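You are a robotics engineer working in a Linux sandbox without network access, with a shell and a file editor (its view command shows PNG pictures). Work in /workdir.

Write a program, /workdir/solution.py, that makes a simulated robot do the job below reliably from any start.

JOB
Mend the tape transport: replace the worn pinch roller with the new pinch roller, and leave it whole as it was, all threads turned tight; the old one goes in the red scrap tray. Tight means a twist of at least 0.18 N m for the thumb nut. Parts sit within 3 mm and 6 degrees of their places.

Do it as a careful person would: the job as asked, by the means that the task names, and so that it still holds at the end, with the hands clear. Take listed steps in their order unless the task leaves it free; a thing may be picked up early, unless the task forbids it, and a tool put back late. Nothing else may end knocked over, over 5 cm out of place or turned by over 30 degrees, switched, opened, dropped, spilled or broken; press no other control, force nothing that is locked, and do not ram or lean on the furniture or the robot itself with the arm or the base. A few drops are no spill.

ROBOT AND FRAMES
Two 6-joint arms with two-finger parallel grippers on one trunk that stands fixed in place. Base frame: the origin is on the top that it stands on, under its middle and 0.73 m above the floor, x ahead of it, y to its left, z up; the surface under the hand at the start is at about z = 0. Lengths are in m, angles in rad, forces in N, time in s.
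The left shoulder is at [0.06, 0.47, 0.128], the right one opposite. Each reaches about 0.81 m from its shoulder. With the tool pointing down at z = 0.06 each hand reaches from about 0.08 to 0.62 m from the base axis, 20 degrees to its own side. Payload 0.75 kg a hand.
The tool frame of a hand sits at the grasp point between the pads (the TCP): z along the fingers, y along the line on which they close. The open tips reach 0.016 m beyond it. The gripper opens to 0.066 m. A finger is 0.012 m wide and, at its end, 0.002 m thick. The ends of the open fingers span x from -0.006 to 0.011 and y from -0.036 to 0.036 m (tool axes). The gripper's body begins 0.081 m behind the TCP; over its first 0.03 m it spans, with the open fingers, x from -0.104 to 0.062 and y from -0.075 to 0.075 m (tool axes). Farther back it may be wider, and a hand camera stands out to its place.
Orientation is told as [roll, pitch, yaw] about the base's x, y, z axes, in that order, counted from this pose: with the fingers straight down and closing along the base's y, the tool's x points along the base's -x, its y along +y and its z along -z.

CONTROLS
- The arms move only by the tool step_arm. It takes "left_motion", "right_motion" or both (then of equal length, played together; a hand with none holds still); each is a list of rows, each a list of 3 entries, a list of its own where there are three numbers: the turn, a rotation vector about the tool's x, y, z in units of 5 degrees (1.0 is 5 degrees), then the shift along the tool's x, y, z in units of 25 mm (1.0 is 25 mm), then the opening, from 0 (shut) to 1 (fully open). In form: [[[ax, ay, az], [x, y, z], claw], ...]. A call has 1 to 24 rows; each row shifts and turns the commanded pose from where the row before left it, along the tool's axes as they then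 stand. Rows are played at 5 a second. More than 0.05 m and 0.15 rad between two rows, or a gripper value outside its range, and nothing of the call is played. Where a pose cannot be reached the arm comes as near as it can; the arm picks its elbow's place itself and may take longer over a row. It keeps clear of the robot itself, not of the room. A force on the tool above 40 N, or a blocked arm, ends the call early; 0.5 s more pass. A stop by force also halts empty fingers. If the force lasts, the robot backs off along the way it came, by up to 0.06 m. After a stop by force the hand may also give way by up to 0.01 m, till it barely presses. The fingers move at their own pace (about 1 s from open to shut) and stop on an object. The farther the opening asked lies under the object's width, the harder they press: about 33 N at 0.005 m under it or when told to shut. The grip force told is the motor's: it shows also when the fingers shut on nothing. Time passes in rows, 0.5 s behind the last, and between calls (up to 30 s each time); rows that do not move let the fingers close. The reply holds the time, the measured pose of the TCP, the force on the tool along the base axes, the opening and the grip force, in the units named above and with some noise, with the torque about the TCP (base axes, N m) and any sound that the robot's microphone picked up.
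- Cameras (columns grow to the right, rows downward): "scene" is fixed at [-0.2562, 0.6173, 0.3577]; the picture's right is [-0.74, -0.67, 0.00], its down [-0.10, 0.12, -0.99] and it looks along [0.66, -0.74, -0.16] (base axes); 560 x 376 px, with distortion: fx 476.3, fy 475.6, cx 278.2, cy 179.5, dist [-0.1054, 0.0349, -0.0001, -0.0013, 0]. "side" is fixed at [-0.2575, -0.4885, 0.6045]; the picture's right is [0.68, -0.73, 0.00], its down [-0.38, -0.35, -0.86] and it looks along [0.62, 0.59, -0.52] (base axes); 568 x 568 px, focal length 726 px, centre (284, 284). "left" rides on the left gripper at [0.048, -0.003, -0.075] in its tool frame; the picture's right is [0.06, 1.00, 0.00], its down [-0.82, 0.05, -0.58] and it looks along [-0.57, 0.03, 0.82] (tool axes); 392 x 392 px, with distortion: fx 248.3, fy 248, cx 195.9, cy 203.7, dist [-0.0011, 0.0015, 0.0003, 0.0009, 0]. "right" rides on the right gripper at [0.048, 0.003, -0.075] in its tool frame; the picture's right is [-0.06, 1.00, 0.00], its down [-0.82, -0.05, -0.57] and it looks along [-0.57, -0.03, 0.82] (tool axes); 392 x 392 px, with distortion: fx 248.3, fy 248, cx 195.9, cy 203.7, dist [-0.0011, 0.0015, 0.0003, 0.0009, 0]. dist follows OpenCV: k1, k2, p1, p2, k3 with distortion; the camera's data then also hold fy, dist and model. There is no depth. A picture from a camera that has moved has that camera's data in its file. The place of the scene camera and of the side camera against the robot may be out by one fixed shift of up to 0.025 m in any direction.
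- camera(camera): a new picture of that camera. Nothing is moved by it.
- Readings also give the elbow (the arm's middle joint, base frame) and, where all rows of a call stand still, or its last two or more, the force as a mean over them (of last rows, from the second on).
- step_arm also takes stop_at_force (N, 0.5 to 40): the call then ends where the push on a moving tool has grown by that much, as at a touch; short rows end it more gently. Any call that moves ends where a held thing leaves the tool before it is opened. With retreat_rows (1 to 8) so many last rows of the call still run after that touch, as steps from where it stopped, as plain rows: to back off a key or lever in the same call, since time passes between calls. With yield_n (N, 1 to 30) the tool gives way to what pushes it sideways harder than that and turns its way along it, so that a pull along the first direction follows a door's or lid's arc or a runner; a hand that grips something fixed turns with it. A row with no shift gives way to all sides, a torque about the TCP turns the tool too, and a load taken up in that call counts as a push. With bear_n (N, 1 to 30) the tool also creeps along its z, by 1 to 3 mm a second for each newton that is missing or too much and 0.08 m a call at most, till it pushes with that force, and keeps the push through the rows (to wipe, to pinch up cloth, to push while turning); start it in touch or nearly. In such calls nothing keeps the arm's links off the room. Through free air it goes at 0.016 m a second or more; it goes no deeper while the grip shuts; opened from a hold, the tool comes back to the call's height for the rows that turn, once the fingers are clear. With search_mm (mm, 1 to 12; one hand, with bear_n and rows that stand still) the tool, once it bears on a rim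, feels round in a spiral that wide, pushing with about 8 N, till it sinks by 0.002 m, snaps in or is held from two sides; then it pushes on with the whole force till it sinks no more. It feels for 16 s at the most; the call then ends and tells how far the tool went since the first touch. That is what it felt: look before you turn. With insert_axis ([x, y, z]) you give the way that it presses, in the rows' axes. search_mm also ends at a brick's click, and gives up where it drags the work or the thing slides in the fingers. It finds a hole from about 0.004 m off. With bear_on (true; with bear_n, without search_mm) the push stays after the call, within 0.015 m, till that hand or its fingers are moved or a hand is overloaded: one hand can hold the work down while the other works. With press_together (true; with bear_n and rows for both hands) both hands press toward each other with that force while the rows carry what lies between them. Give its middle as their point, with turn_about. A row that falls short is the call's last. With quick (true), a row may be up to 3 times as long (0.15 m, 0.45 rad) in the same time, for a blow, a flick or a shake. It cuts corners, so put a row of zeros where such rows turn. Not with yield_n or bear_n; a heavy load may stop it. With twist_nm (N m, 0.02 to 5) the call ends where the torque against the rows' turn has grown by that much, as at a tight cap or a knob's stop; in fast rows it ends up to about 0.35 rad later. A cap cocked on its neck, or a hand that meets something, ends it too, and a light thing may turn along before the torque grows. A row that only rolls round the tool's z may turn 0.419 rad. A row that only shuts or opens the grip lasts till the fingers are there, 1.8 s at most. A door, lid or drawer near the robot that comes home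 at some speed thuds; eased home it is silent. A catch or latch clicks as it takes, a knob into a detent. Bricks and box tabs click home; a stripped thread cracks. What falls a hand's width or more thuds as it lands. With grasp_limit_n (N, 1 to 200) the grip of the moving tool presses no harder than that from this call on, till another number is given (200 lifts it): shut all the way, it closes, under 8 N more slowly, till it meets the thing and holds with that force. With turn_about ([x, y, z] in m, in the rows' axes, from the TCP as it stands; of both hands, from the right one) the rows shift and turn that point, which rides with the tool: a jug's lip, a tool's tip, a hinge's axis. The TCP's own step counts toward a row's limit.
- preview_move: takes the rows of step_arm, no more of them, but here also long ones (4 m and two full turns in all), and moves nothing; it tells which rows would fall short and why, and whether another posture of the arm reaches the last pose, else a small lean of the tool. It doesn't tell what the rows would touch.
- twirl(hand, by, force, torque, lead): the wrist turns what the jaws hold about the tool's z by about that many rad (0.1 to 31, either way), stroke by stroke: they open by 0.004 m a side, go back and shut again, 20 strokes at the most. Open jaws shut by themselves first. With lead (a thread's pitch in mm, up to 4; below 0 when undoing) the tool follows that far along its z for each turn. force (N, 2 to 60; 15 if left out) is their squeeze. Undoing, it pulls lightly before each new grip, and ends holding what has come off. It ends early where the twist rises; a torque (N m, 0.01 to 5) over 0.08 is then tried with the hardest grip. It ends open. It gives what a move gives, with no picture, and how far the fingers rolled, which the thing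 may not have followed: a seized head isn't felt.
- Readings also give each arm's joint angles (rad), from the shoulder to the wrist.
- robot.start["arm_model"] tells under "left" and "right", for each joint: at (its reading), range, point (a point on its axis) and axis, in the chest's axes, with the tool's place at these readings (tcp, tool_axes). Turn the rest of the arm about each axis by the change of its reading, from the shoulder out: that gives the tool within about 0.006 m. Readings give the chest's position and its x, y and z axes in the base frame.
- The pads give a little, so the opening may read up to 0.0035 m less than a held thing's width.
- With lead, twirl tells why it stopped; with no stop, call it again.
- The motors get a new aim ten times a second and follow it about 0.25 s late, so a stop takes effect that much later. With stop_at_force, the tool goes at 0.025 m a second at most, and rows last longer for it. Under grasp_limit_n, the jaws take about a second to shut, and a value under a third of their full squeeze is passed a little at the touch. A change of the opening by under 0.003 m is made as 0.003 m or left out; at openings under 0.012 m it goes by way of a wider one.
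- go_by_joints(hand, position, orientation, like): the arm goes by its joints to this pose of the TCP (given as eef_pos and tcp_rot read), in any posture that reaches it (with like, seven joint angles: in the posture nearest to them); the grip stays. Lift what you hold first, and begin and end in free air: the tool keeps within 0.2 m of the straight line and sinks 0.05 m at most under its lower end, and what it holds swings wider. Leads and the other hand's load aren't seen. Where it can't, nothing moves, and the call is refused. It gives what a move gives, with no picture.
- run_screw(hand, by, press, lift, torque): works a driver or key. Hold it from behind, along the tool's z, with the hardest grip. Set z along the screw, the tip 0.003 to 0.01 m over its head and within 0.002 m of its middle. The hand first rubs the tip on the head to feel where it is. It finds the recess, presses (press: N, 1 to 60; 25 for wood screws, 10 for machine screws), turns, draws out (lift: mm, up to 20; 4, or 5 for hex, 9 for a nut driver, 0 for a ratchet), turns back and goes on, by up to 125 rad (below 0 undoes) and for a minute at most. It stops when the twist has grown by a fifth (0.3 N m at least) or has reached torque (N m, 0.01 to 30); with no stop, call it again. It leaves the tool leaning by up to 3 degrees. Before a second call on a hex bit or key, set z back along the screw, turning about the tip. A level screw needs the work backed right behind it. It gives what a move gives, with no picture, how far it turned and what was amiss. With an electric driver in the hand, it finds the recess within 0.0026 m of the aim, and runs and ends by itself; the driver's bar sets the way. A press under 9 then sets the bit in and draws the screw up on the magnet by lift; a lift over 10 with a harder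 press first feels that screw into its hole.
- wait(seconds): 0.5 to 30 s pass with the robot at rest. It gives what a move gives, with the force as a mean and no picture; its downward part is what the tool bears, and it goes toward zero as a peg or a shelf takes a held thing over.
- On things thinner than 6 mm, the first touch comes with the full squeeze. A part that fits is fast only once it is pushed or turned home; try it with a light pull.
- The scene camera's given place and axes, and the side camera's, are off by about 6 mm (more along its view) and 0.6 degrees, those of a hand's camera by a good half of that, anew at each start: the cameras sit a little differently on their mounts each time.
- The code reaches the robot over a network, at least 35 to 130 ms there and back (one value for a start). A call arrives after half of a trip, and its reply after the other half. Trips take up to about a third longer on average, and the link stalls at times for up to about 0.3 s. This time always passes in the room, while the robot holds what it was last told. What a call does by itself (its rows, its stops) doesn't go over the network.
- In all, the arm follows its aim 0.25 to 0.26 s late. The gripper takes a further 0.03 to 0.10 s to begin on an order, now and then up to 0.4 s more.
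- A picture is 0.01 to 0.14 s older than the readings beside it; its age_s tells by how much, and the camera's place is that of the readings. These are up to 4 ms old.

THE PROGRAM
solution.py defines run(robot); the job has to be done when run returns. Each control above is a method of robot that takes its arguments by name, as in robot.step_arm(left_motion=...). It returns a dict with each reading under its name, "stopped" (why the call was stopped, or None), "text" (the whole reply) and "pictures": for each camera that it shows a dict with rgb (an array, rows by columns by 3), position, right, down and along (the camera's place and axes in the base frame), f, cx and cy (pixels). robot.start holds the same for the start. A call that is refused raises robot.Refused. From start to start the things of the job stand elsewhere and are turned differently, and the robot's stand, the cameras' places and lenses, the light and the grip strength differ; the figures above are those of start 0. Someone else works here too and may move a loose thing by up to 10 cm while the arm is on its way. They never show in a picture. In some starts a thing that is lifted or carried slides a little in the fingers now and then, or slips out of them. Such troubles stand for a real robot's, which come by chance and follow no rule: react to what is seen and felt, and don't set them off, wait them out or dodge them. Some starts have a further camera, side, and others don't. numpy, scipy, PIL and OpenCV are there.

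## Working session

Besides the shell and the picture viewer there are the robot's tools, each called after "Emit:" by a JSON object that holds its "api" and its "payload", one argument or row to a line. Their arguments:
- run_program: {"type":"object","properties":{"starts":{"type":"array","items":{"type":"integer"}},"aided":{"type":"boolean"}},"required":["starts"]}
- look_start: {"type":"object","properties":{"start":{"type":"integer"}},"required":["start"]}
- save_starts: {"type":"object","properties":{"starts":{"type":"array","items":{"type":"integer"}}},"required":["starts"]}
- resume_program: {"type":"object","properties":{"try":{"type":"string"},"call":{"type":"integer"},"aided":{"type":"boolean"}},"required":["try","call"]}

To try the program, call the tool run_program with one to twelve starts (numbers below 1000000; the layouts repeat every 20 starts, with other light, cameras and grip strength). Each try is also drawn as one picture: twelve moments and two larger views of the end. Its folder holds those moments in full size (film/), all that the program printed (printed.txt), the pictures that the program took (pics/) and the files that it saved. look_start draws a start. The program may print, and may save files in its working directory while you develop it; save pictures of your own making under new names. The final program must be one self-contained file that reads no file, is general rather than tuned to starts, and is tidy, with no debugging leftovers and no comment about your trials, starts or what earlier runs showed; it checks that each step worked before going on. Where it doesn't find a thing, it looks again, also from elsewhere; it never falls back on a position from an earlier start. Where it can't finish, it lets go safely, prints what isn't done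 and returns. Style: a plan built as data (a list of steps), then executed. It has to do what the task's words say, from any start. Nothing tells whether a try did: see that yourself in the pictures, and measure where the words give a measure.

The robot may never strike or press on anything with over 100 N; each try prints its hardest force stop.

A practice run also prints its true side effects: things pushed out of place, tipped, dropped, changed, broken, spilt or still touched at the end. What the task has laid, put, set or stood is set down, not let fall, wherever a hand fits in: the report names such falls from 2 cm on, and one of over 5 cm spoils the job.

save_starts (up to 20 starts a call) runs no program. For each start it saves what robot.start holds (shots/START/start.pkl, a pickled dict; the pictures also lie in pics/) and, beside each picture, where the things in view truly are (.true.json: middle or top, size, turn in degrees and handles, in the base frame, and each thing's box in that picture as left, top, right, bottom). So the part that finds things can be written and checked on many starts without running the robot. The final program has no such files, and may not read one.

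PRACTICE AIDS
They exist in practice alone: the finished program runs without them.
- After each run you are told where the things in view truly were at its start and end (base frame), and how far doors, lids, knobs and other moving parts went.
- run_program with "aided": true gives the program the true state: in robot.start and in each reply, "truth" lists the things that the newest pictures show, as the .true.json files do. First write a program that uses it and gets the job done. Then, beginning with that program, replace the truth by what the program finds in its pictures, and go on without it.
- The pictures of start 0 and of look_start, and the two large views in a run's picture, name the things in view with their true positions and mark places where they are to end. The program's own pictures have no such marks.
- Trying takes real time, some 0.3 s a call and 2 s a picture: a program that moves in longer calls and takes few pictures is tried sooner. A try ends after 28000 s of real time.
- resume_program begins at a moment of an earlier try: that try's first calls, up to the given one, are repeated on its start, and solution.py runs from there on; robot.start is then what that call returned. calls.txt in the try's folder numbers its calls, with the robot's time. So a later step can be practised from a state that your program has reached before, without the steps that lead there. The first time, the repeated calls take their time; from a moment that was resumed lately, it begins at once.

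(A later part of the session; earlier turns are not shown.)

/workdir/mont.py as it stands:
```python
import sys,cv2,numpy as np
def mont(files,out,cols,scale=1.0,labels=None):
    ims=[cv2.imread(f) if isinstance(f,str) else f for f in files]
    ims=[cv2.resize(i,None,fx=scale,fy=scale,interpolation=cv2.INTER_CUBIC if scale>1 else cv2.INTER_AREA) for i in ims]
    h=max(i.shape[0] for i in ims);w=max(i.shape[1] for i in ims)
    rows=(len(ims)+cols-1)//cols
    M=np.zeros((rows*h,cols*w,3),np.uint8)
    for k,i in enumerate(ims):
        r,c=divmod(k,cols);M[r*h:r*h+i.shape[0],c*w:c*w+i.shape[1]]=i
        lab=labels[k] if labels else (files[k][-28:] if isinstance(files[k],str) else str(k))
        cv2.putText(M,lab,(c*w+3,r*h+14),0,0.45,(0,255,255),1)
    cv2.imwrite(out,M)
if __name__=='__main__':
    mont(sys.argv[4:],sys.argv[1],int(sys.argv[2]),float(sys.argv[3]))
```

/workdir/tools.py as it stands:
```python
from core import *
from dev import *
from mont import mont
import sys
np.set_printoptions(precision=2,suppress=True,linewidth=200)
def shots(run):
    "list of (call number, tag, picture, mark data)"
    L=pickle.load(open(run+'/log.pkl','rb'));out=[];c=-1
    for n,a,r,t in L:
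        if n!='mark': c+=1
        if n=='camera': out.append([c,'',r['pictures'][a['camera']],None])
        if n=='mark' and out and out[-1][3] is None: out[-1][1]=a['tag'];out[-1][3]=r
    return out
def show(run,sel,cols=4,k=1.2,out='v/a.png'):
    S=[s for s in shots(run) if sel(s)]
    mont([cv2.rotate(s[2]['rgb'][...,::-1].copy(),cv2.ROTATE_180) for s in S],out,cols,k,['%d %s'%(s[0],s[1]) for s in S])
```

View /workdir/start0/pics/000_side.png

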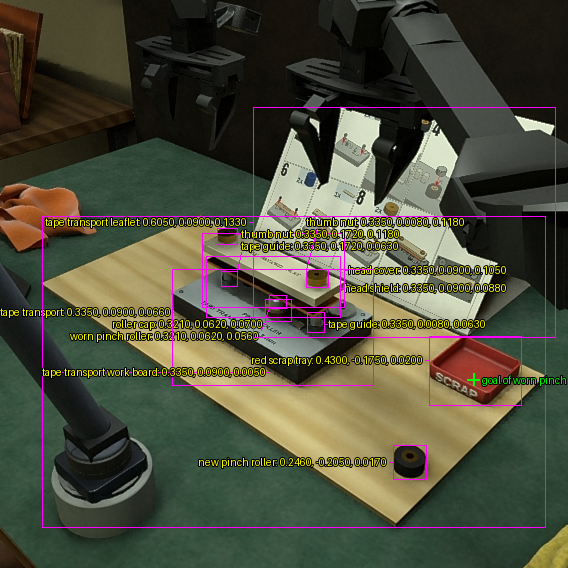

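View /workdir/start0/pics/000_scene.png

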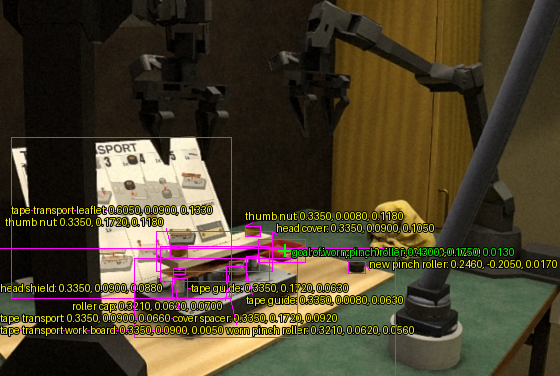

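```bash
cd /workdir; ls runs; ls runs/002_start0 runs/002_start0/pics | head -40; ls v; cat shots/0/pics/000_side.true.json | head -c 3000; python3 - <<'E'
import pickle
s=pickle.load(open('/workdir/shots/0/start.pkl','rb'))
print(s.keys()); print(s['text'])
print({k:{kk:(v if kk!='rgb' else v.shape) for kk,v in p.items()} for k,p in s['pictures'].items()})
E
```

```text
002_start0
003_start0
003_start1
004_start0
004_start1
005_start0
005_start2
005_start5
005_start8
006_start0
006_start2
006_start3
006_start5
006_start6
006_start8
007_start0
008_start0
009_start0
010_start0
runs/002_start0:
calls.txt
film
film.png
pics
printed.txt
solution.py

runs/002_start0/pics:
000_left.json
000_left.png
000_right.json
000_right.png
000_scene.json
000_scene.png
000_side.json
000_side.png
022_left.json
022_left.png
024_left.json
024_left.png
027_left.json
027_left.png
030_left.json
030_left.png
033_left.json
033_left.png
035_left.json
035_left.png
039_left.json
039_left.png
041_left.json
041_left.png
044_left.json
044_left.png
047_left.json
047_left.png
050_left.json
050_left.png
a.png
b.png
hands.png
side.png
{"time_s": 0.0, "things": [{"name": "tape guide", "centre": [0.335, 0.172, 0.063], "size": [0.022, 0.021, 0.036], "yaw": -90.0, "tilt": 0, "foot_top_z": [0.045, 0.081], "box": [221, 271, 237, 286]}, {"name": "tape guide", "centre": [0.335, 0.008, 0.063], "size": [0.022, 0.021, 0.036], "yaw": -90.0, "tilt": 0, "foot_top_z": [0.045, 0.081], "box": [307, 312, 324, 332]}, {"name": "new pinch roller", "centre": [0.246, -0.205, 0.017], "size": [0.034, 0.034, 0.016], "yaw": -21.0, "tilt": 0, "foot_top_z": [0.009, 0.025], "box": [393, 445, 426, 479]}, {"name": "roller cap", "centre": [0.321, 0.062, 0.07], "size": [0.024, 0.024, 0.011], "yaw": -90.0, "tilt": 0, "foot_top_z": [0.065, 0.076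], "box": [269, 295, 286, 308]}, {"name": "head shield", "centre": [0.335, 0.09, 0.088], "size": [0.2, 0.052, 0.015], "yaw": -90.0, "tilt": 0, "foot_top_z": [0.081, 0.096], "box": [206, 256, 340, 317]}, {"name": "cover spacer", "centre": [0.335, 0.172, 0.092], "size": [0.018, 0.017, 0.014], "yaw": -90.0, "tilt": 0, "foot_top_z": [0.085, 0.099]}, {"name": "head cover", "centre": [0.335, 0.09, 0.105], "size": [0.208, 0.056, 0.012], "yaw": -90.0, "tilt": 0, "foot_top_z": [0.099, 0.111], "box": [202, 233, 344, 307]}, {"name": "thumb nut", "centre": [0.335, 0.172, 0.118], "size": [0.028, 0.028, 0.014], "yaw": -90.0, "tilt": 0, "foot_top_z": [0.111, 0.125], "box": [217, 228, 237, 244]}, {"name": "thumb nut", "centre": [0.335, 0.008, 0.118], "size": [0.028, 0.028, 0.014], "yaw": -90.0, "tilt": 0, "foot_top_z": [0.111, 0.125], "box": [306, 269, 328, 287]}, {"name": "worn pinch roller", "centre": [0.321, 0.062, 0.056], "size": [0.034, 0.034, 0.016], "yaw": -90.0, "tilt": 0, "foot_top_z": [0.048, 0.064], "box": [265, 299, 291, 321]}, {"name": "scrap", "top": [0.43, -0.175, 0.013], "size": [0.079, 0.079], "yaw": -90.0}, {"name": "tape transport", "centre": [0.335, 0.09, 0.066], "size": [0.24, 0.15, 0.113], "yaw": -90.0, "tilt": 0, "foot_top_z": [0.009, 0.122], "box": [172, 269, 373, 385]}, {"name": "tape transport work board", "centre": [0.335, 0.09, 0.005], "size": [0.66, 0.32, 0.009], "yaw": -90.0, "tilt": 0, "foot_top_z": [0.0, 0.009], "box": [42, 216, 545, 527]}, {"name": "red scrap tray", "centre": [0.43, -0.175, 0.02], "size": [0.085, 0.085, 0.022], "yaw": -90.0, "tilt": 0, "foot_top_z": [0.009, 0.031], "box": [429, 336, 521, 405]}, {"name": "tape transport leaflet", "centre": [0.605, 0.09, 0.133], "size": [0.42, 0.193, 0.265], "yaw": -90.0, "tilt": 0, "foot_top_z": [0.0, 0.265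], "box": [253, 107, 555, 337]}]}dict_keys(['stopped', 'text', 't', 'left_eef_pos', 'left_tcp_rot', 'left_contact_force', 'left_torque', 'left_gripper_width', 'left_grip_force', 'left_joint angles', 'left_elbow', 'right_eef_pos', 'right_tcp_rot', 'right_contact_force', 'right_torque', 'right_gripper_width', 'right_grip_force', 'right_joint angles', 'right_elbow', 'chest position', 'chest axes', 'pictures', 'arm_model'])
t: 0.0
left_eef_pos: [0.2992, 0.1907, 0.2784]
left_tcp_rot: [0.009, 0.007, 0.0]
left_contact_force: [0.6, 0.3, -0.3]
left_torque: [0.05, 0.02, 0.03]
left_gripper_width: 0.0659
left_grip_force: 0.1
left_joint angles: [0.862, 0.052, 0.0, 1.339, 0.0, 1.763, 0.862]
left_elbow: [0.1092, 0.413, 0.425]
right_eef_pos: [0.2728, -0.0984, 0.3057]
right_tcp_rot: [-0.01, 0.003, 0.0]
right_contact_force: [-0.3, -0.7, -0.6]
right_torque: [0.01, 0.0, 0.0]
right_gripper_width: 0.0659
right_grip_force: 0.1
right_joint angles: [1.051, 0.325, 0.0, 0.862, 0.0, 1.965, 1.051]
right_elbow: [0.1361, -0.3381, 0.3928]
chest position: [-0.0001, 0.0001, 0.1279]
chest axes: [[1.0, 0.0, 0.0], [0.0, 1.0, 0.0], [0.0, 0.0, 1.0]]
{'scene': {'position': array([-0.2562,  0.6173,  0.3577]), 'right': array([-0.7442, -0.668 ,  0.    ]), 'down': array([-0.1041,  0.116 , -0.9878]), 'along': array([ 0.6598, -0.7351, -0.1558]), 'f': 476.3, 'cx': 278.2, 'cy': 179.5, 'fy': 475.6, 'dist': array([-1.054e-01,  3.490e-02, -1.000e-04, -1.300e-03,  0.000e+00]), 'model': 'radial', 'age_s': 0.068, 'rgb': (376, 560, 3)}, 'right': {'position': array([ 0.2253, -0.0945,  0.3801]), 'right': array([ 0.0585,  0.9982, -0.0096]), 'down': array([ 0.8189, -0.0424,  0.5724]), 'along': array([ 0.571 , -0.0414, -0.8199]), 'f': 248.3, 'cx': 195.9, 'cy': 203.7, 'fy': 248.0, 'dist': array([-0.0011,  0.0015,  0.0003,  0.0009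,  0.    ]), 'model': 'radial', 'age_s': 0.027, 'rgb': (392, 392, 3)}, 'left': {'position': array([0.2515, 0.1871, 0.3529]), 'right': array([-0.0612,  0.9981,  0.0087]), 'down': array([0.8201, 0.0453, 0.5704]), 'along': array([ 0.5689,  0.0421, -0.8213]), 'f': 248.3, 'cx': 195.9, 'cy': 203.7, 'fy': 248.0, 'dist': array([-0.0011,  0.0015,  0.0003,  0.0009,  0.    ]), 'model': 'radial', 'age_s': 0.031, 'rgb': (392, 392, 3)}, 'side': {'position': array([-0.2575, -0.4885,  0.6045]), 'right': array([ 0.6841, -0.7294,  0.    ]), 'down': array([-0.3779, -0.3544, -0.8553]), 'along': array([ 0.6239,  0.5851, -0.5181]), 'f': 726.1, 'cx': 284.0, 'cy': 284.0, 'age_s': 0.075, 'rgb': (568, 568, 3)}}
```

```bash
cd /workdir; python3 - <<'E'
from tools import *
import glob
ims=[];lab=[]
for n in (0,2,5,7,8,11,13,16,18,19):
    s=pickle.load(open('shots/%d/start.pkl'%n,'rb'))
    for h in('left','right'):
        ims.append(cv2.rotate(s['pictures'][h]['rgb'][...,::-1].copy(),cv2.ROTATE_180));lab.append('%d %s %s'%(n,h,np.round(s[h+'_eef_pos'],2)))
mont(ims,'v/a.png',4,1.0,lab)
E
```

```text
(no output)
```

View /workdir/v/a.png

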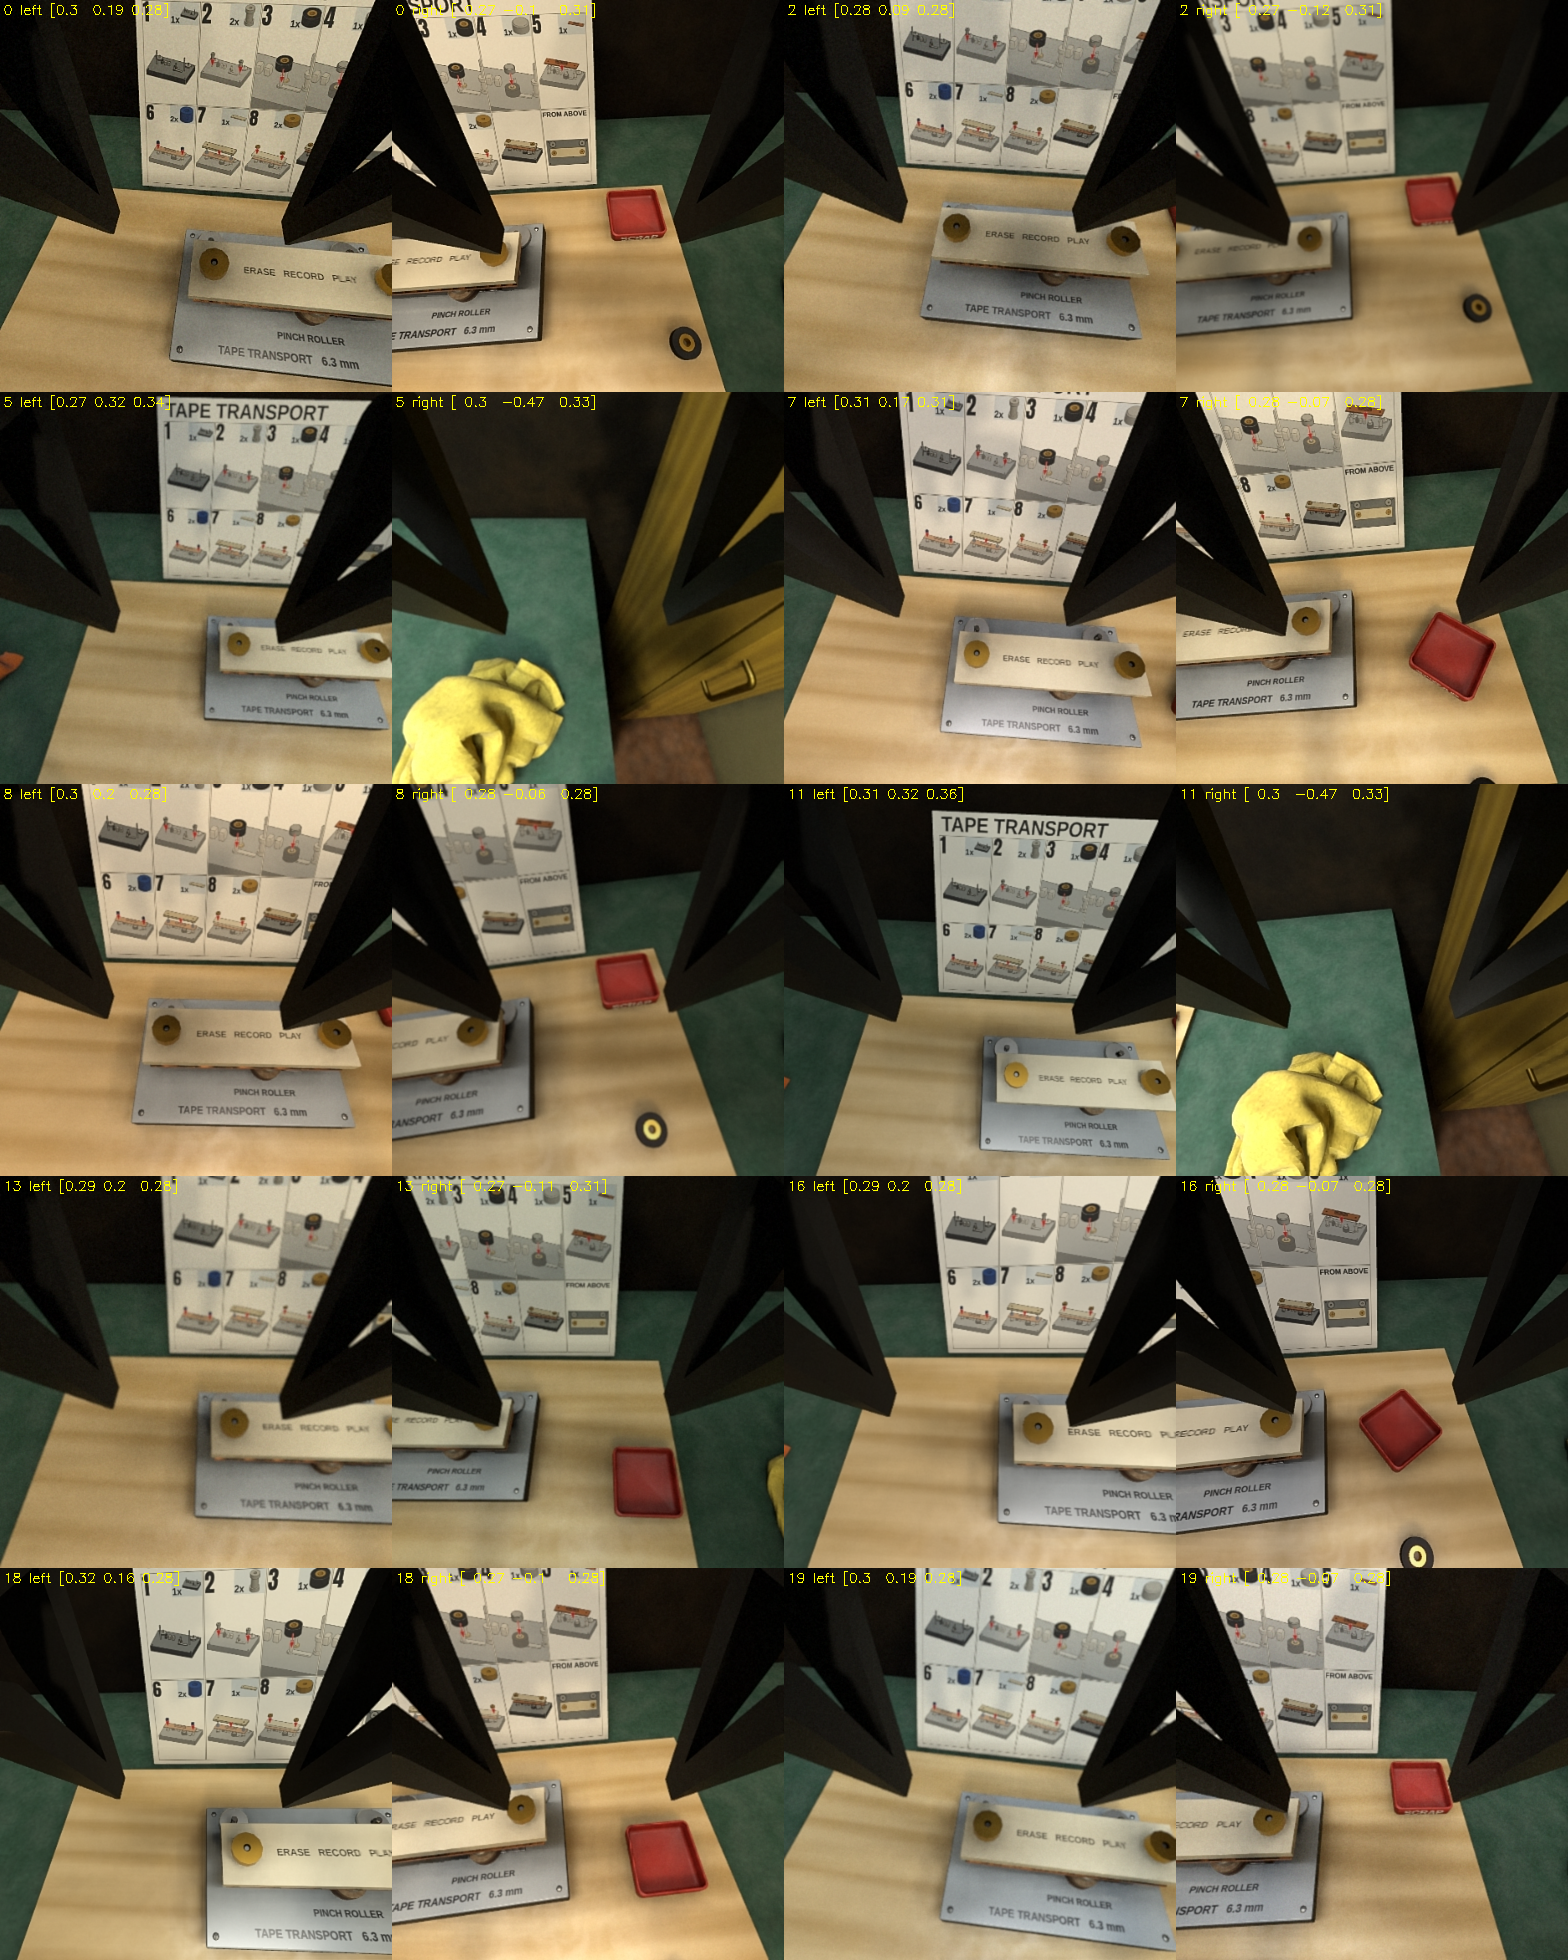

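```bash
cd /workdir; python3 - <<'E'
from tools import *
for r in (0,2,3,5,6,8):
    S=shots('runs/006_start%d'%r); print(r,[(s[0],s[1]) for s in S if 'stroke' not in s[1]])
show('runs/006_start0',lambda s:s[1].split()[0] in('cover','spacerL','shield','cap','bare') and 'high' not in s[1],cols=5,k=1.0)
E
```

```text
0 [(2, 'first'), (4, 'first'), (6, 'second'), (8, 'nutL hover'), (11, 'nutL around'), (19, 'nutL back'), (26, 'nutL back'), (40, 'nutL back'), (47, 'nutL back'), (56, 'nutL lifted'), (59, 'nutL low'), (63, 'nutL parked'), (65, 'nutR hover'), (68, 'nutR around'), (76, 'nutR back'), (84, 'nutR back'), (105, 'nutR lifted'), (107, 'nutR low'), (111, 'nutR parked'), (113, 'cover hover'), (119, 'cover around'), (123, 'cover gripped'), (125, 'cover lifted'), (127, 'cover low'), (131, 'cover parked'), (133, 'spacerL high'), (135, 'spacerL hover'), (138, 'spacerL around'), (144, 'spacerL gripped'), (146, 'spacerL lifted'), (148, 'spacerL low'), (152, 'spacerL parked'), (154, 'spacerR high'), (156, 'spacerR hover'), (159, 'spacerR around'), (165, 'spacerR gripped'), (167, 'spacerR lifted'), (169, 'spacerR low'), (173, 'spacerR parked'), (175, 'shield front'), (177, 'shield hover'), (182, 'shield around'), (188, 'shield gripped'), (190, 'shield lifted'), (192, 'shield low'), (196, 'shield parked'), (198, 'bare'), (200, 'bare'), (202, 'cap hover'), (204, 'cap around'), (210, 'cap gripped'), (212, 'cap lifted')]
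2 [(2, 'first'), (4, 'first'), (6, 'second'), (8, 'nutL hover'), (10, 'nutL around'), (18, 'nutL back'), (24, 'nutL back'), (38, 'nutL lifted'), (41, 'nutL low'), (45, 'nutL parked'), (48, 'second'), (50, 'nutR hover'), (56, 'nutR around'), (64, 'nutR back'), (72, 'nutR back'), (87, 'nutR back'), (96, 'nutR lifted'), (99, 'nutR low'), (103, 'nutR parked'), (106, 'cover hover'), (109, 'cover around'), (113, 'cover gripped'), (115, 'cover lifted'), (117, 'cover low'), (121, 'cover parked'), (123, 'spacerL high'), (125, 'spacerL hover'), (131, 'spacerL around'), (137, 'spacerL gripped'), (139, 'spacerL lifted'), (141, 'spacerL low'), (145, 'spacerL parked'), (148, 'spacerR high'), (150, 'spacerR hover'), (152, 'spacerR around'), (158, 'spacerR gripped')]
3 [(2, 'first'), (4, 'first'), (6, 'second'), (8, 'nutL hover'), (11, 'nutL around'), (19, 'nutL back'), (28, 'nutL lifted'), (31, 'nutL low'), (35, 'nutL parked'), (37, 'nutR hover'), (43, 'nutR around'), (51, 'nutR back'), (60, 'nutR lifted'), (63, 'nutR low'), (67, 'nutR parked'), (69, 'cover hover'), (75, 'cover around'), (81, 'cover gripped'), (83, 'cover lifted')]
5 [(2, 'first'), (4, 'first'), (6, 'second'), (8, 'nutL hover'), (10, 'nutL around'), (14, 'nutL back'), (21, 'nutL back'), (28, 'nutL back'), (37, 'nutL back'), (51, 'nutL lifted'), (54, 'nutL test'), (58, 'nutL tested'), (60, 'nutL started'), (63, 'nutL back'), (70, 'nutL back'), (76, 'nutL back'), (84, 'nutL back'), (91, 'nutL back'), (97, 'nutL back'), (104, 'nutL back'), (112, 'nutL back'), (120, 'nutL back'), (128, 'nutL back'), (136, 'nutL back'), (144, 'nutL back'), (152, 'nutL back'), (160, 'nutL back'), (168, 'nutL back'), (178, 'nutL tight'), (180, 'nutL tight'), (183, 'nutL tight'), (186, 'nutL tight'), (189, 'nutL tight'), (192, 'nutL tight'), (195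, 'nutL tight')]
6 [(2, 'first'), (4, 'first'), (6, 'second'), (8, 'nutL hover'), (11, 'nutL around'), (18, 'nutL back'), (26, 'nutL back'), (33, 'nutL back'), (44, 'nutL back'), (50, 'nutL back'), (59, 'nutL lifted'), (62, 'nutL test'), (65, 'nutL tested'), (67, 'nutL started'), (71, 'nutL test'), (74, 'nutL tested'), (76, 'nutL started'), (80, 'nutL test'), (85, 'nutL tested'), (87, 'nutL started'), (91, 'nutL test'), (96, 'nutL tested'), (98, 'nutL started'), (102, 'nutL test'), (106, 'nutL tested'), (108, 'nutL started')]
8 [(2, 'first'), (4, 'first'), (6, 'second'), (8, 'nutL hover'), (11, 'nutL around'), (18, 'nutL back'), (24, 'nutL back'), (40, 'nutL lifted'), (43, 'nutL low'), (47, 'nutL parked'), (49, 'nutR hover'), (52, 'nutR around'), (59, 'nutR back'), (67, 'nutR back'), (74, 'nutR back'), (91, 'nutR lifted'), (93, 'nutR low'), (97, 'nutR parked'), (99, 'cover hover'), (102, 'cover around'), (108, 'cover gripped')]
```

View /workdir/v/a.png

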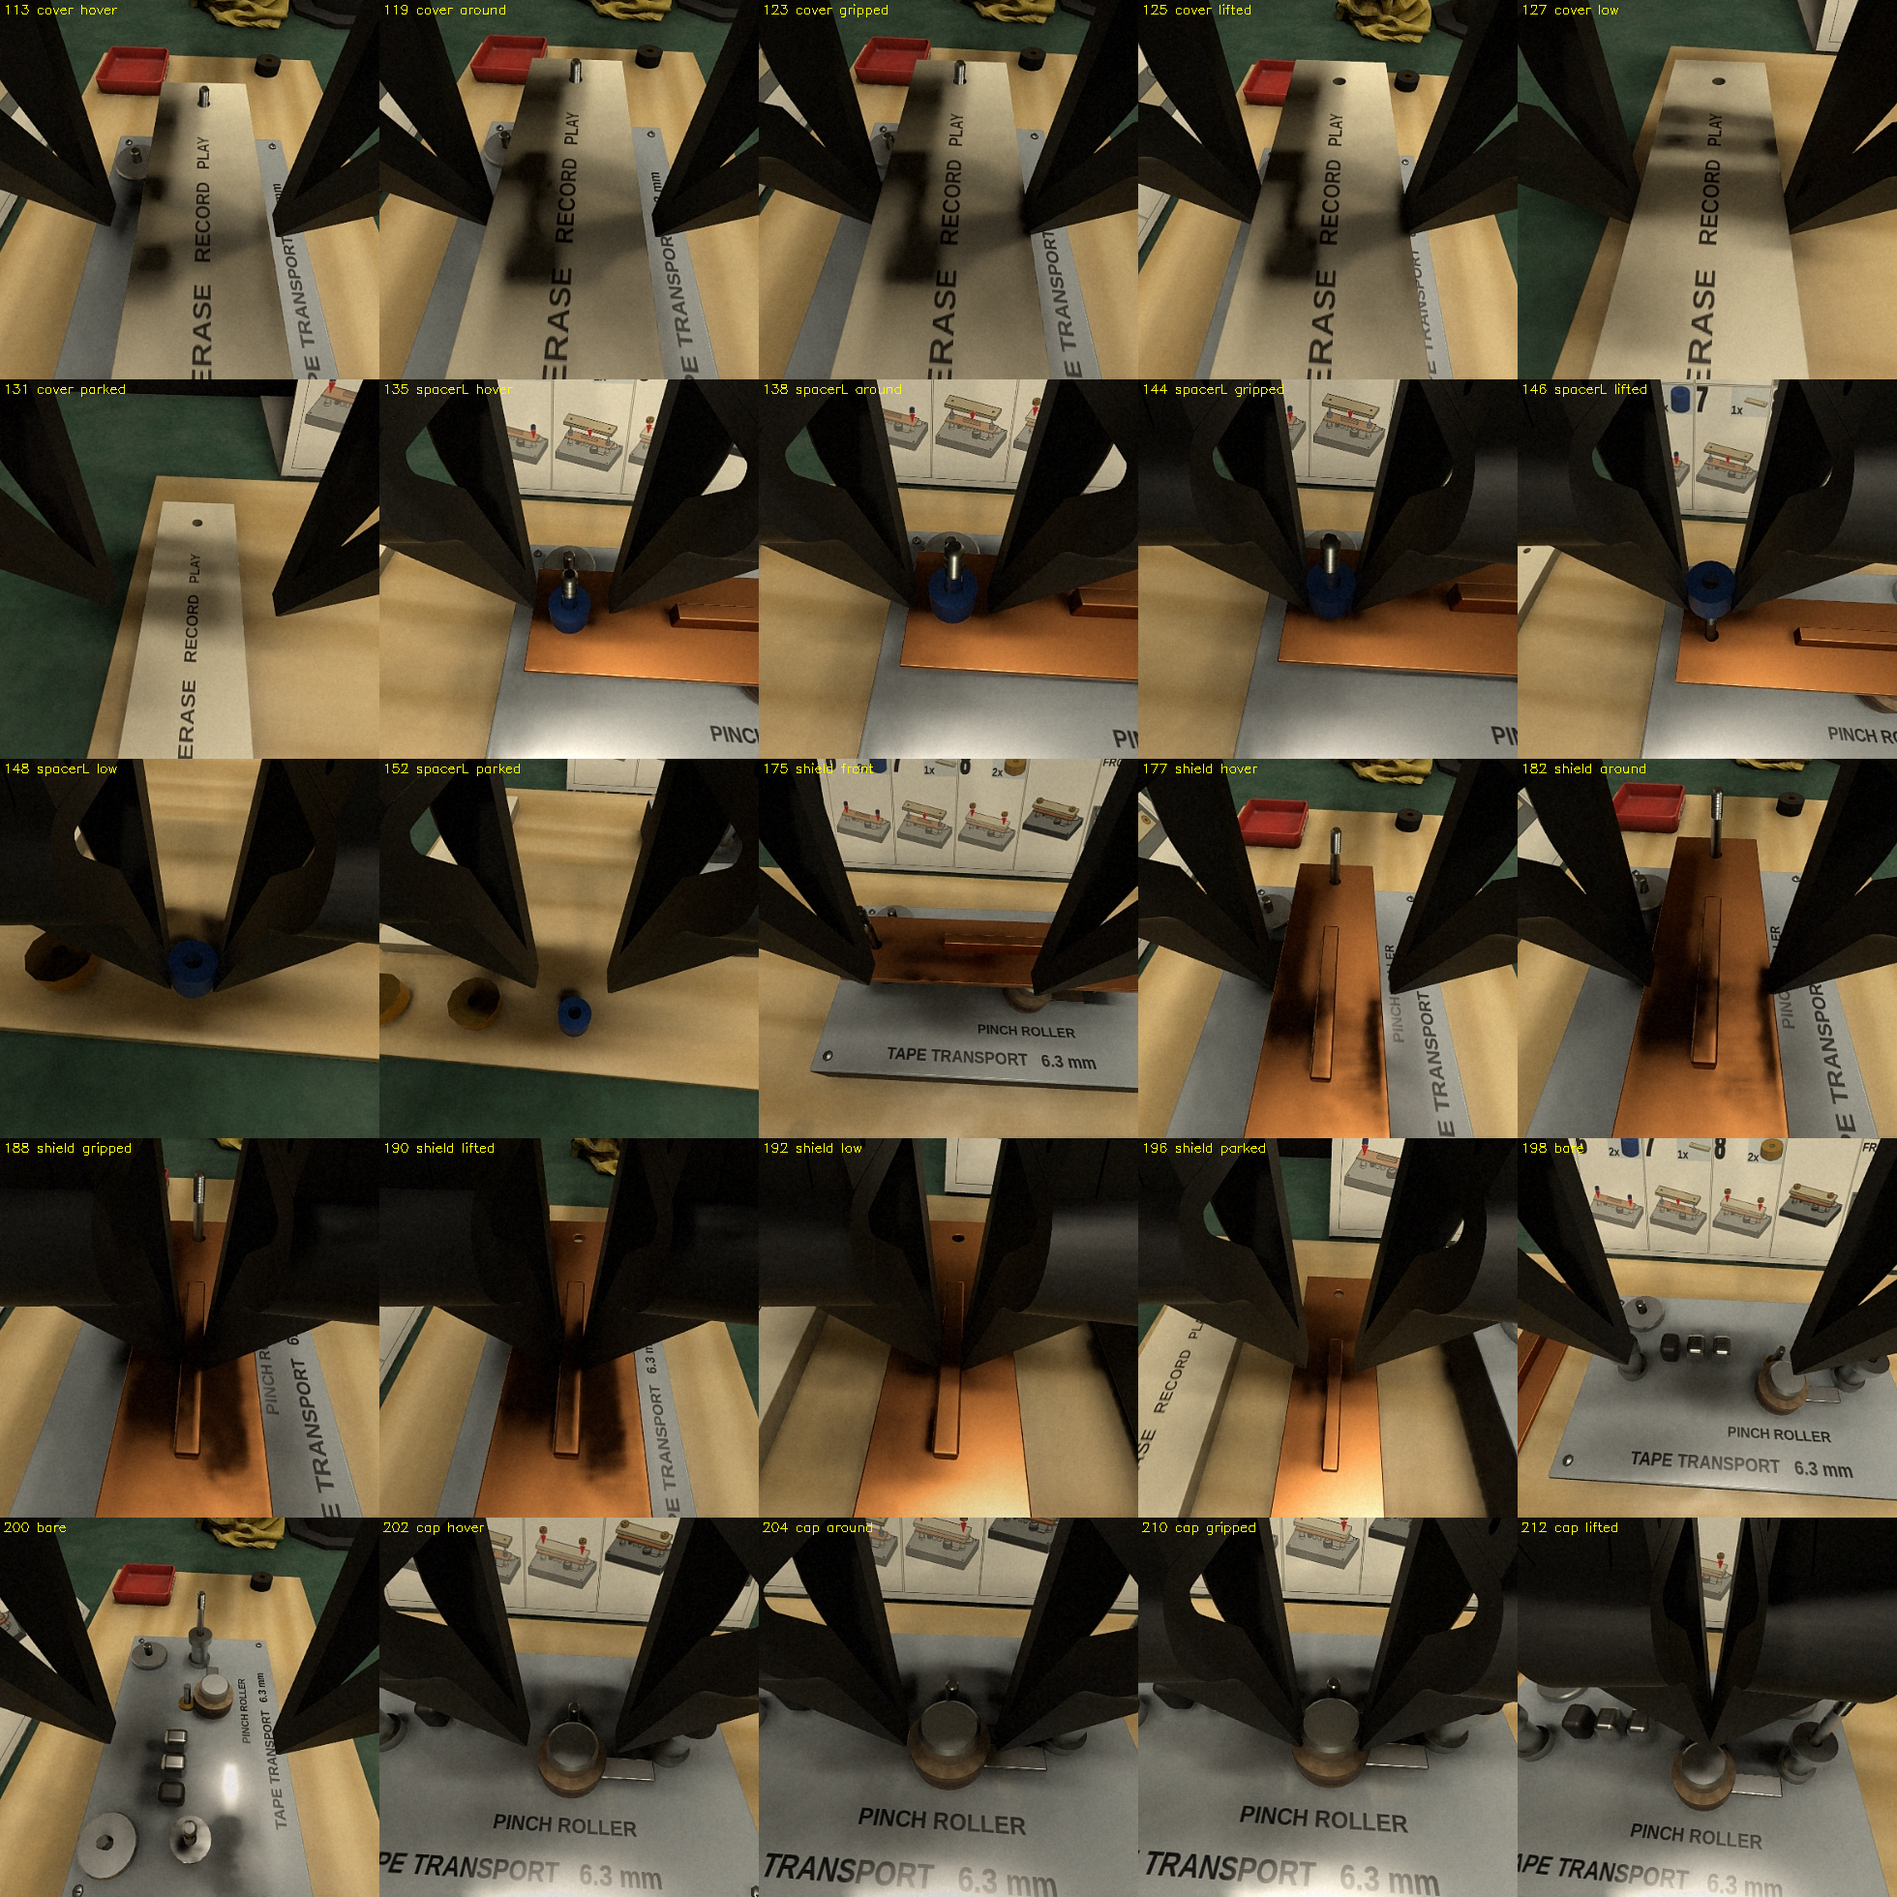

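```bash
cd /workdir; cut -c1-260 runs/010_start0/log.txt; cat runs/010_start0/printed.txt | tail -20; cut -c1-230 runs/009_start0/log.txt | tail -30
```

```text
c1 t312 first 0.88 [([0.319, 0.064, 0.07], -88.0, 0)] [([0.332, 0.092, 0.066], -88.0, 0)]
c3 t317 second 0.9 [([0.319, 0.064, 0.07], -88.0, 0)] [([0.332, 0.092, 0.066], -88.0, 0)]
c5 t319 hover 0.92 [([0.319, 0.064, 0.07], -88.0, 0)] [([0.332, 0.092, 0.066], -88.0, 0)]
c10 t324 around 0.93 [([0.319, 0.064, 0.07], -88.0, 0)] [([0.332, 0.092, 0.066], -88.0, 0)]
c15 t328 grip [ 0.4  0.6 -1.3  3.7  1.7  2.5] ([3.0, -6.3, -1.0], [3.64, -5.69, -2.0], 0.01, 0.023, [])
c16 t328 gripped 0.95 [([0.319, 0.064, 0.07], -88.0, 0)] [([0.332, 0.092, 0.066], -88.0, 0)]
c17 t330 twist -0.2 -0.2 [-0.  -0.3  0.1] ([5.3, -10.7, -0.7], None, 0.02, 0.023, [])
c18 t330 twist 0.95 [([0.319, 0.064, 0.07], -99.0, 0)] [([0.332, 0.092, 0.066], -88.0, 0)]
c19 t332 twist -0.3 -0.29 [-0.6 -0.6  0.5] ([5.5, -8.7, 0.9], None, 0.06, 0.023, [])
c20 t332 twist 0.75 [([0.319, 0.064, 0.07], -113.0, 0)] [([0.332, 0.092, 0.066], -88.0, 0)]
c21 t334 pull 5 [ 0.   0.  -0.1 -1.6  1.  -2. ] ([10.3, -16.2, -3.9], None, 0.0, 0.023, [])
c22 t334 pull 0.82 [([0.319, 0.064, 0.07], -113.0, 0)] [([0.332, 0.092, 0.066], -88.0, 0)]
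c23 t336 pull 8 [ 0.   0.   0.  -1.6  0.9 -2. ] ([7.0, -13.1, -10.2], None, 0.02, 0.023, [])
c24 t336 pull 0.82 [([0.319, 0.064, 0.07], -113.0, 0)] [([0.332, 0.092, 0.066], -88.0, 0)]
c25 t338 pull 11 [-0.2  0.1  0.1 -2.2  3.6 -3.9] ([2.1, -5.3, -14.1], None, 0.03, 0.023, [])
c26 t338 pull 0.78 [([0.318, 0.064, 0.07], -113.0, 0)] [([0.332, 0.092, 0.066], -88.0, 0)]
c27 t339 pull 14 [-0.2  0.1  0.3 -2.7  2.7 -4.9] ([-4.8, 3.8, -19.5], None, 0.09, 0.023, [])
c28 t339 pull 0.77 [([0.318, 0.064, 0.07], -113.0, 0)] [([0.332, 0.092, 0.066], -88.0, 0)]
c29 t341 pull 17 [ 0.2  0.   0.6 -3.2  1.8 -4.9] ([0.8, -2.5, -18.1], None, 0.01, 0.023, [])
c30 t341 pull 0.8 [([0.319, 0.064, 0.07], -112.0, 0)] [([0.332, 0.092, 0.066], -88.0, 0)]
c31 t343 pull 20 [ 0.6 -0.3  2.7 -2.5 -1.  -6.8] ([-6.4, 6.7, -25.9], None, 0.06, 0.023, [])
c32 t343 pull 0.81 [([0.319, 0.064, 0.07], -111.0, 0)] [([0.332, 0.092, 0.066], -88.0, 0)]
c33 t344 pull 23 [ 1.3 -0.6  4.6 -2.4 -1.1 -6.5] ([-3.2, 5.3, -28.0], None, 0.04, 0.0229, [])
c34 t344 pull 0.9 [([0.319, 0.063, 0.07], -109.0, 0)] [([0.332, 0.092, 0.066], -88.0, 0)]
c35 t347 pull 26 [  6.5  -5.5  42.2 -70.4 -48.3  -6.6] ([0.9, -0.5, 0.1], None, 0.01, 0.0, ['stopped in row 5 (left hand): the held thing left the tool; the commanded pose is now the measured one'])
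c36 t347 pull 0.98 [([0.319, 0.063, 0.07], -109.0, 0)] [([0.332, 0.092, 0.066], -88.0, 0)]
c38 t349 again 0.95 [([0.319, 0.063, 0.07], -109.0, 0)] [([0.332, 0.092, 0.066], -88.0, 0)]
c44 t355 around 0.84 [([0.319, 0.063, 0.07], -109.0, 0)] [([0.332, 0.092, 0.066], -88.0, 0)]
c47 t358 grip [ 0.1  1.2  0.5  8.2  4.6 -5.5] ([1.4, -1.1, 7.2], [2.21, -2.4, 7.13], 0.04, 0.0328, [])
c48 t360 pull roller 8 [ 0.4  0.1  0.4  0.9 -2.   0. ] ([0.3, 0.5, -11.7], None, 0.02, 0.0328, [])
c49 t360 pull roller 0.91 [([0.319, 0.063, 0.07], -109.0, 0)] [([0.332, 0.092, 0.066], -88.0, 0)]
c50 t361 pull roller 12 [ 0.3  0.3  1.1  2.8 -2.3  0.2] ([-10.4, 19.0, -24.2], None, -0.03, 0.0328, [])
c51 t361 pull roller 0.93 [([0.32, 0.063, 0.071], -109.0, 0)] [([0.332, 0.092, 0.066], -88.0, 0)]
c52 t363 pull roller 15 [ 0.3 -0.3  2.5  2.8 -2.5  0.4] ([-4.9, 7.9, -12.8], None, 0.03, 0.0328, ['heard: pop'])
c53 t363 pull roller 0.73 [([0.32, 0.063, 0.072], -110.0, 0)] [([0.333, 0.092, 0.066], -88.0, 0)]
c54 t365 pull roller 18 [ 0.5 -0.3  4.4  2.7 -2.7  0.6] ([-6.0, 8.2, -16.4], None, 0.03, 0.0328, [])
c55 t365 pull roller 0.81 [([0.32, 0.063, 0.074], -110.0, 0)] [([0.333, 0.092, 0.066], -88.0, 0)]
c11 t325 around 0.93 [([0.319, 0.064, 0.07], -88.0, 0)] [([0.332, 0.092, 0.066], -88.0, 0)]
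c16 t329 grip [ 0.6  0.6 -0.5  3.6  2.4  0.3] ([2.3, -3.9, -0.1], [3.47, -4.89, -1.76], -0.03, 0.023, [])
c17 t329 gripped 0.83 [([0.319, 0.064, 0.07], -88.0, 0)] [([0.332, 0.092, 0.066], -88.0, 0)]
c18 t331 twist 0.2 0.19 [-0.1 -0.   0.1] ([4.7, -6.2, -2.8], None, -0.12, 0.023, [])
c19 t331 twist 0.96 [([0.319, 0.064, 0.07], -78.0, 0)] [([0.332, 0.092, 0.066], -88.0, 0)]
c20 t333 twist 0.3 0.29 [-0.  -0.   0.2] ([9.7, -12.9, 0.0], None, -0.06, 0.023, [])
c21 t333 twist 0.83 [([0.319, 0.064, 0.07], -62.0, 0)] [([0.332, 0.092, 0.066], -88.0, 0)]
c22 t336 twist 0.5 0.49 [ 0.1 -0.1  0.5] ([7.0, -8.7, -0.1], None, -0.08, 0.0229, [])
c23 t336 twist 0.8 [([0.319, 0.064, 0.07], -39.0, 0)] [([0.332, 0.092, 0.066], -88.0, 0)]
c24 t340 twist 0.8 0.79 [ 0.4 -0.1  1.2] ([-3.3, 2.6, -7.4], None, -0.09, 0.0226, [])
c25 t340 twist 0.93 [([0.319, 0.064, 0.07], -2.0, 0)] [([0.332, 0.092, 0.066], -88.0, 0)]
c26 t342 twist 1.0 0.3 [ 0.4 -0.   1.4] ([7.5, -13.9, -0.1], None, -0.15, 0.0226, [])
c27 t342 twist 0.87 [([0.319, 0.064, 0.07], 13.0, 0)] [([0.332, 0.092, 0.066], -88.0, 0)]
c29 t348 pull 3 [-14.7   1.3   2.9  25.7  29.6 -96. ] ([-1.8, 4.5, -2.7], [-2.95, 5.21, -3.33], 0.02, 0.0, ['stops so far: 1, the hardest at 40 N'])
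c30 t348 pull 1.0 [([0.319, 0.063, 0.07], -33.0, 0)] [([0.332, 0.091, 0.066], -88.0, 0)]
c31 t349 pull 6 [-15.7   2.5   3.6  31.2  36.1 -94.1] ([-5.1, 7.3, -3.8], [-4.32, 6.03, -4.51], 0.02, 0.0, ['stops so far: 1, the hardest at 40 N'])
c32 t349 pull 1.0 [([0.319, 0.063, 0.07], -33.0, 0)] [([0.332, 0.091, 0.066], -88.0, 0)]
c33 t350 pull 9 [-15.7   2.4   5.8  31.2  36.  -93.9] ([-4.4, 7.2, -5.2], [-5.02, 7.59, -5.27], -0.04, 0.0, ['stops so far: 1, the hardest at 40 N'])
c34 t350 pull 1.0 [([0.319, 0.063, 0.07], -33.0, 0)] [([0.332, 0.091, 0.066], -88.0, 0)]
c35 t352 pull 12 [-15.    1.6   8.4  31.2  36.  -93.6] ([-5.5, 7.2, -5.2], [-5.49, 7.62, -4.97], -0.01, 0.0, ['stops so far: 1, the hardest at 40 N'])
c36 t352 pull 1.0 [([0.319, 0.063, 0.07], -33.0, 0)] [([0.332, 0.091, 0.066], -88.0, 0)]
c38 t353 down 0.98 [([0.319, 0.063, 0.07], -33.0, 0)] [([0.332, 0.091, 0.066], -88.0, 0)]
c40 t360 twist -1.4 -1.4 [-13.6   0.5   4. ] ([1.1, -1.9, 1.5], None, 0.06, 0.0, ['stops so far: 1, the hardest at 40 N'])
c41 t360 twist 0.94 [([0.319, 0.063, 0.07], -33.0, 0)] [([0.332, 0.091, 0.066], -88.0, 0)]
c43 t366 twist -1.4 -1.38 [-17.    6.8   3.9] ([-5.7, 10.6, 6.0], None, 0.31, 0.0, ['stops so far: 1, the hardest at 40 N'])
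c44 t366 twist 0.81 [([0.319, 0.063, 0.07], -33.0, 0)] [([0.332, 0.091, 0.066], -88.0, 0)]
c45 t369 twist -0.5 -0.49 [-16.5  10.6   4.1] ([-5.0, 10.3, 4.2], None, 0.12, 0.0, ['stops so far: 1, the hardest at 40 N'])
c46 t369 twist 0.86 [([0.319, 0.063, 0.07], -30.0, 0)] [([0.332, 0.091, 0.066], -88.0, 0)]
c47 t373 twist -0.5 -0.5 [-14.8  12.3   4.2] ([1.4, -2.2, 5.2], None, 0.06, 0.0, ['stops so far: 1, the hardest at 40 N'])
c48 t373 twist 0.94 [([0.32, 0.062, 0.07], -22.0, 0)] [([0.333, 0.091, 0.066], -88.0, 0)]
```

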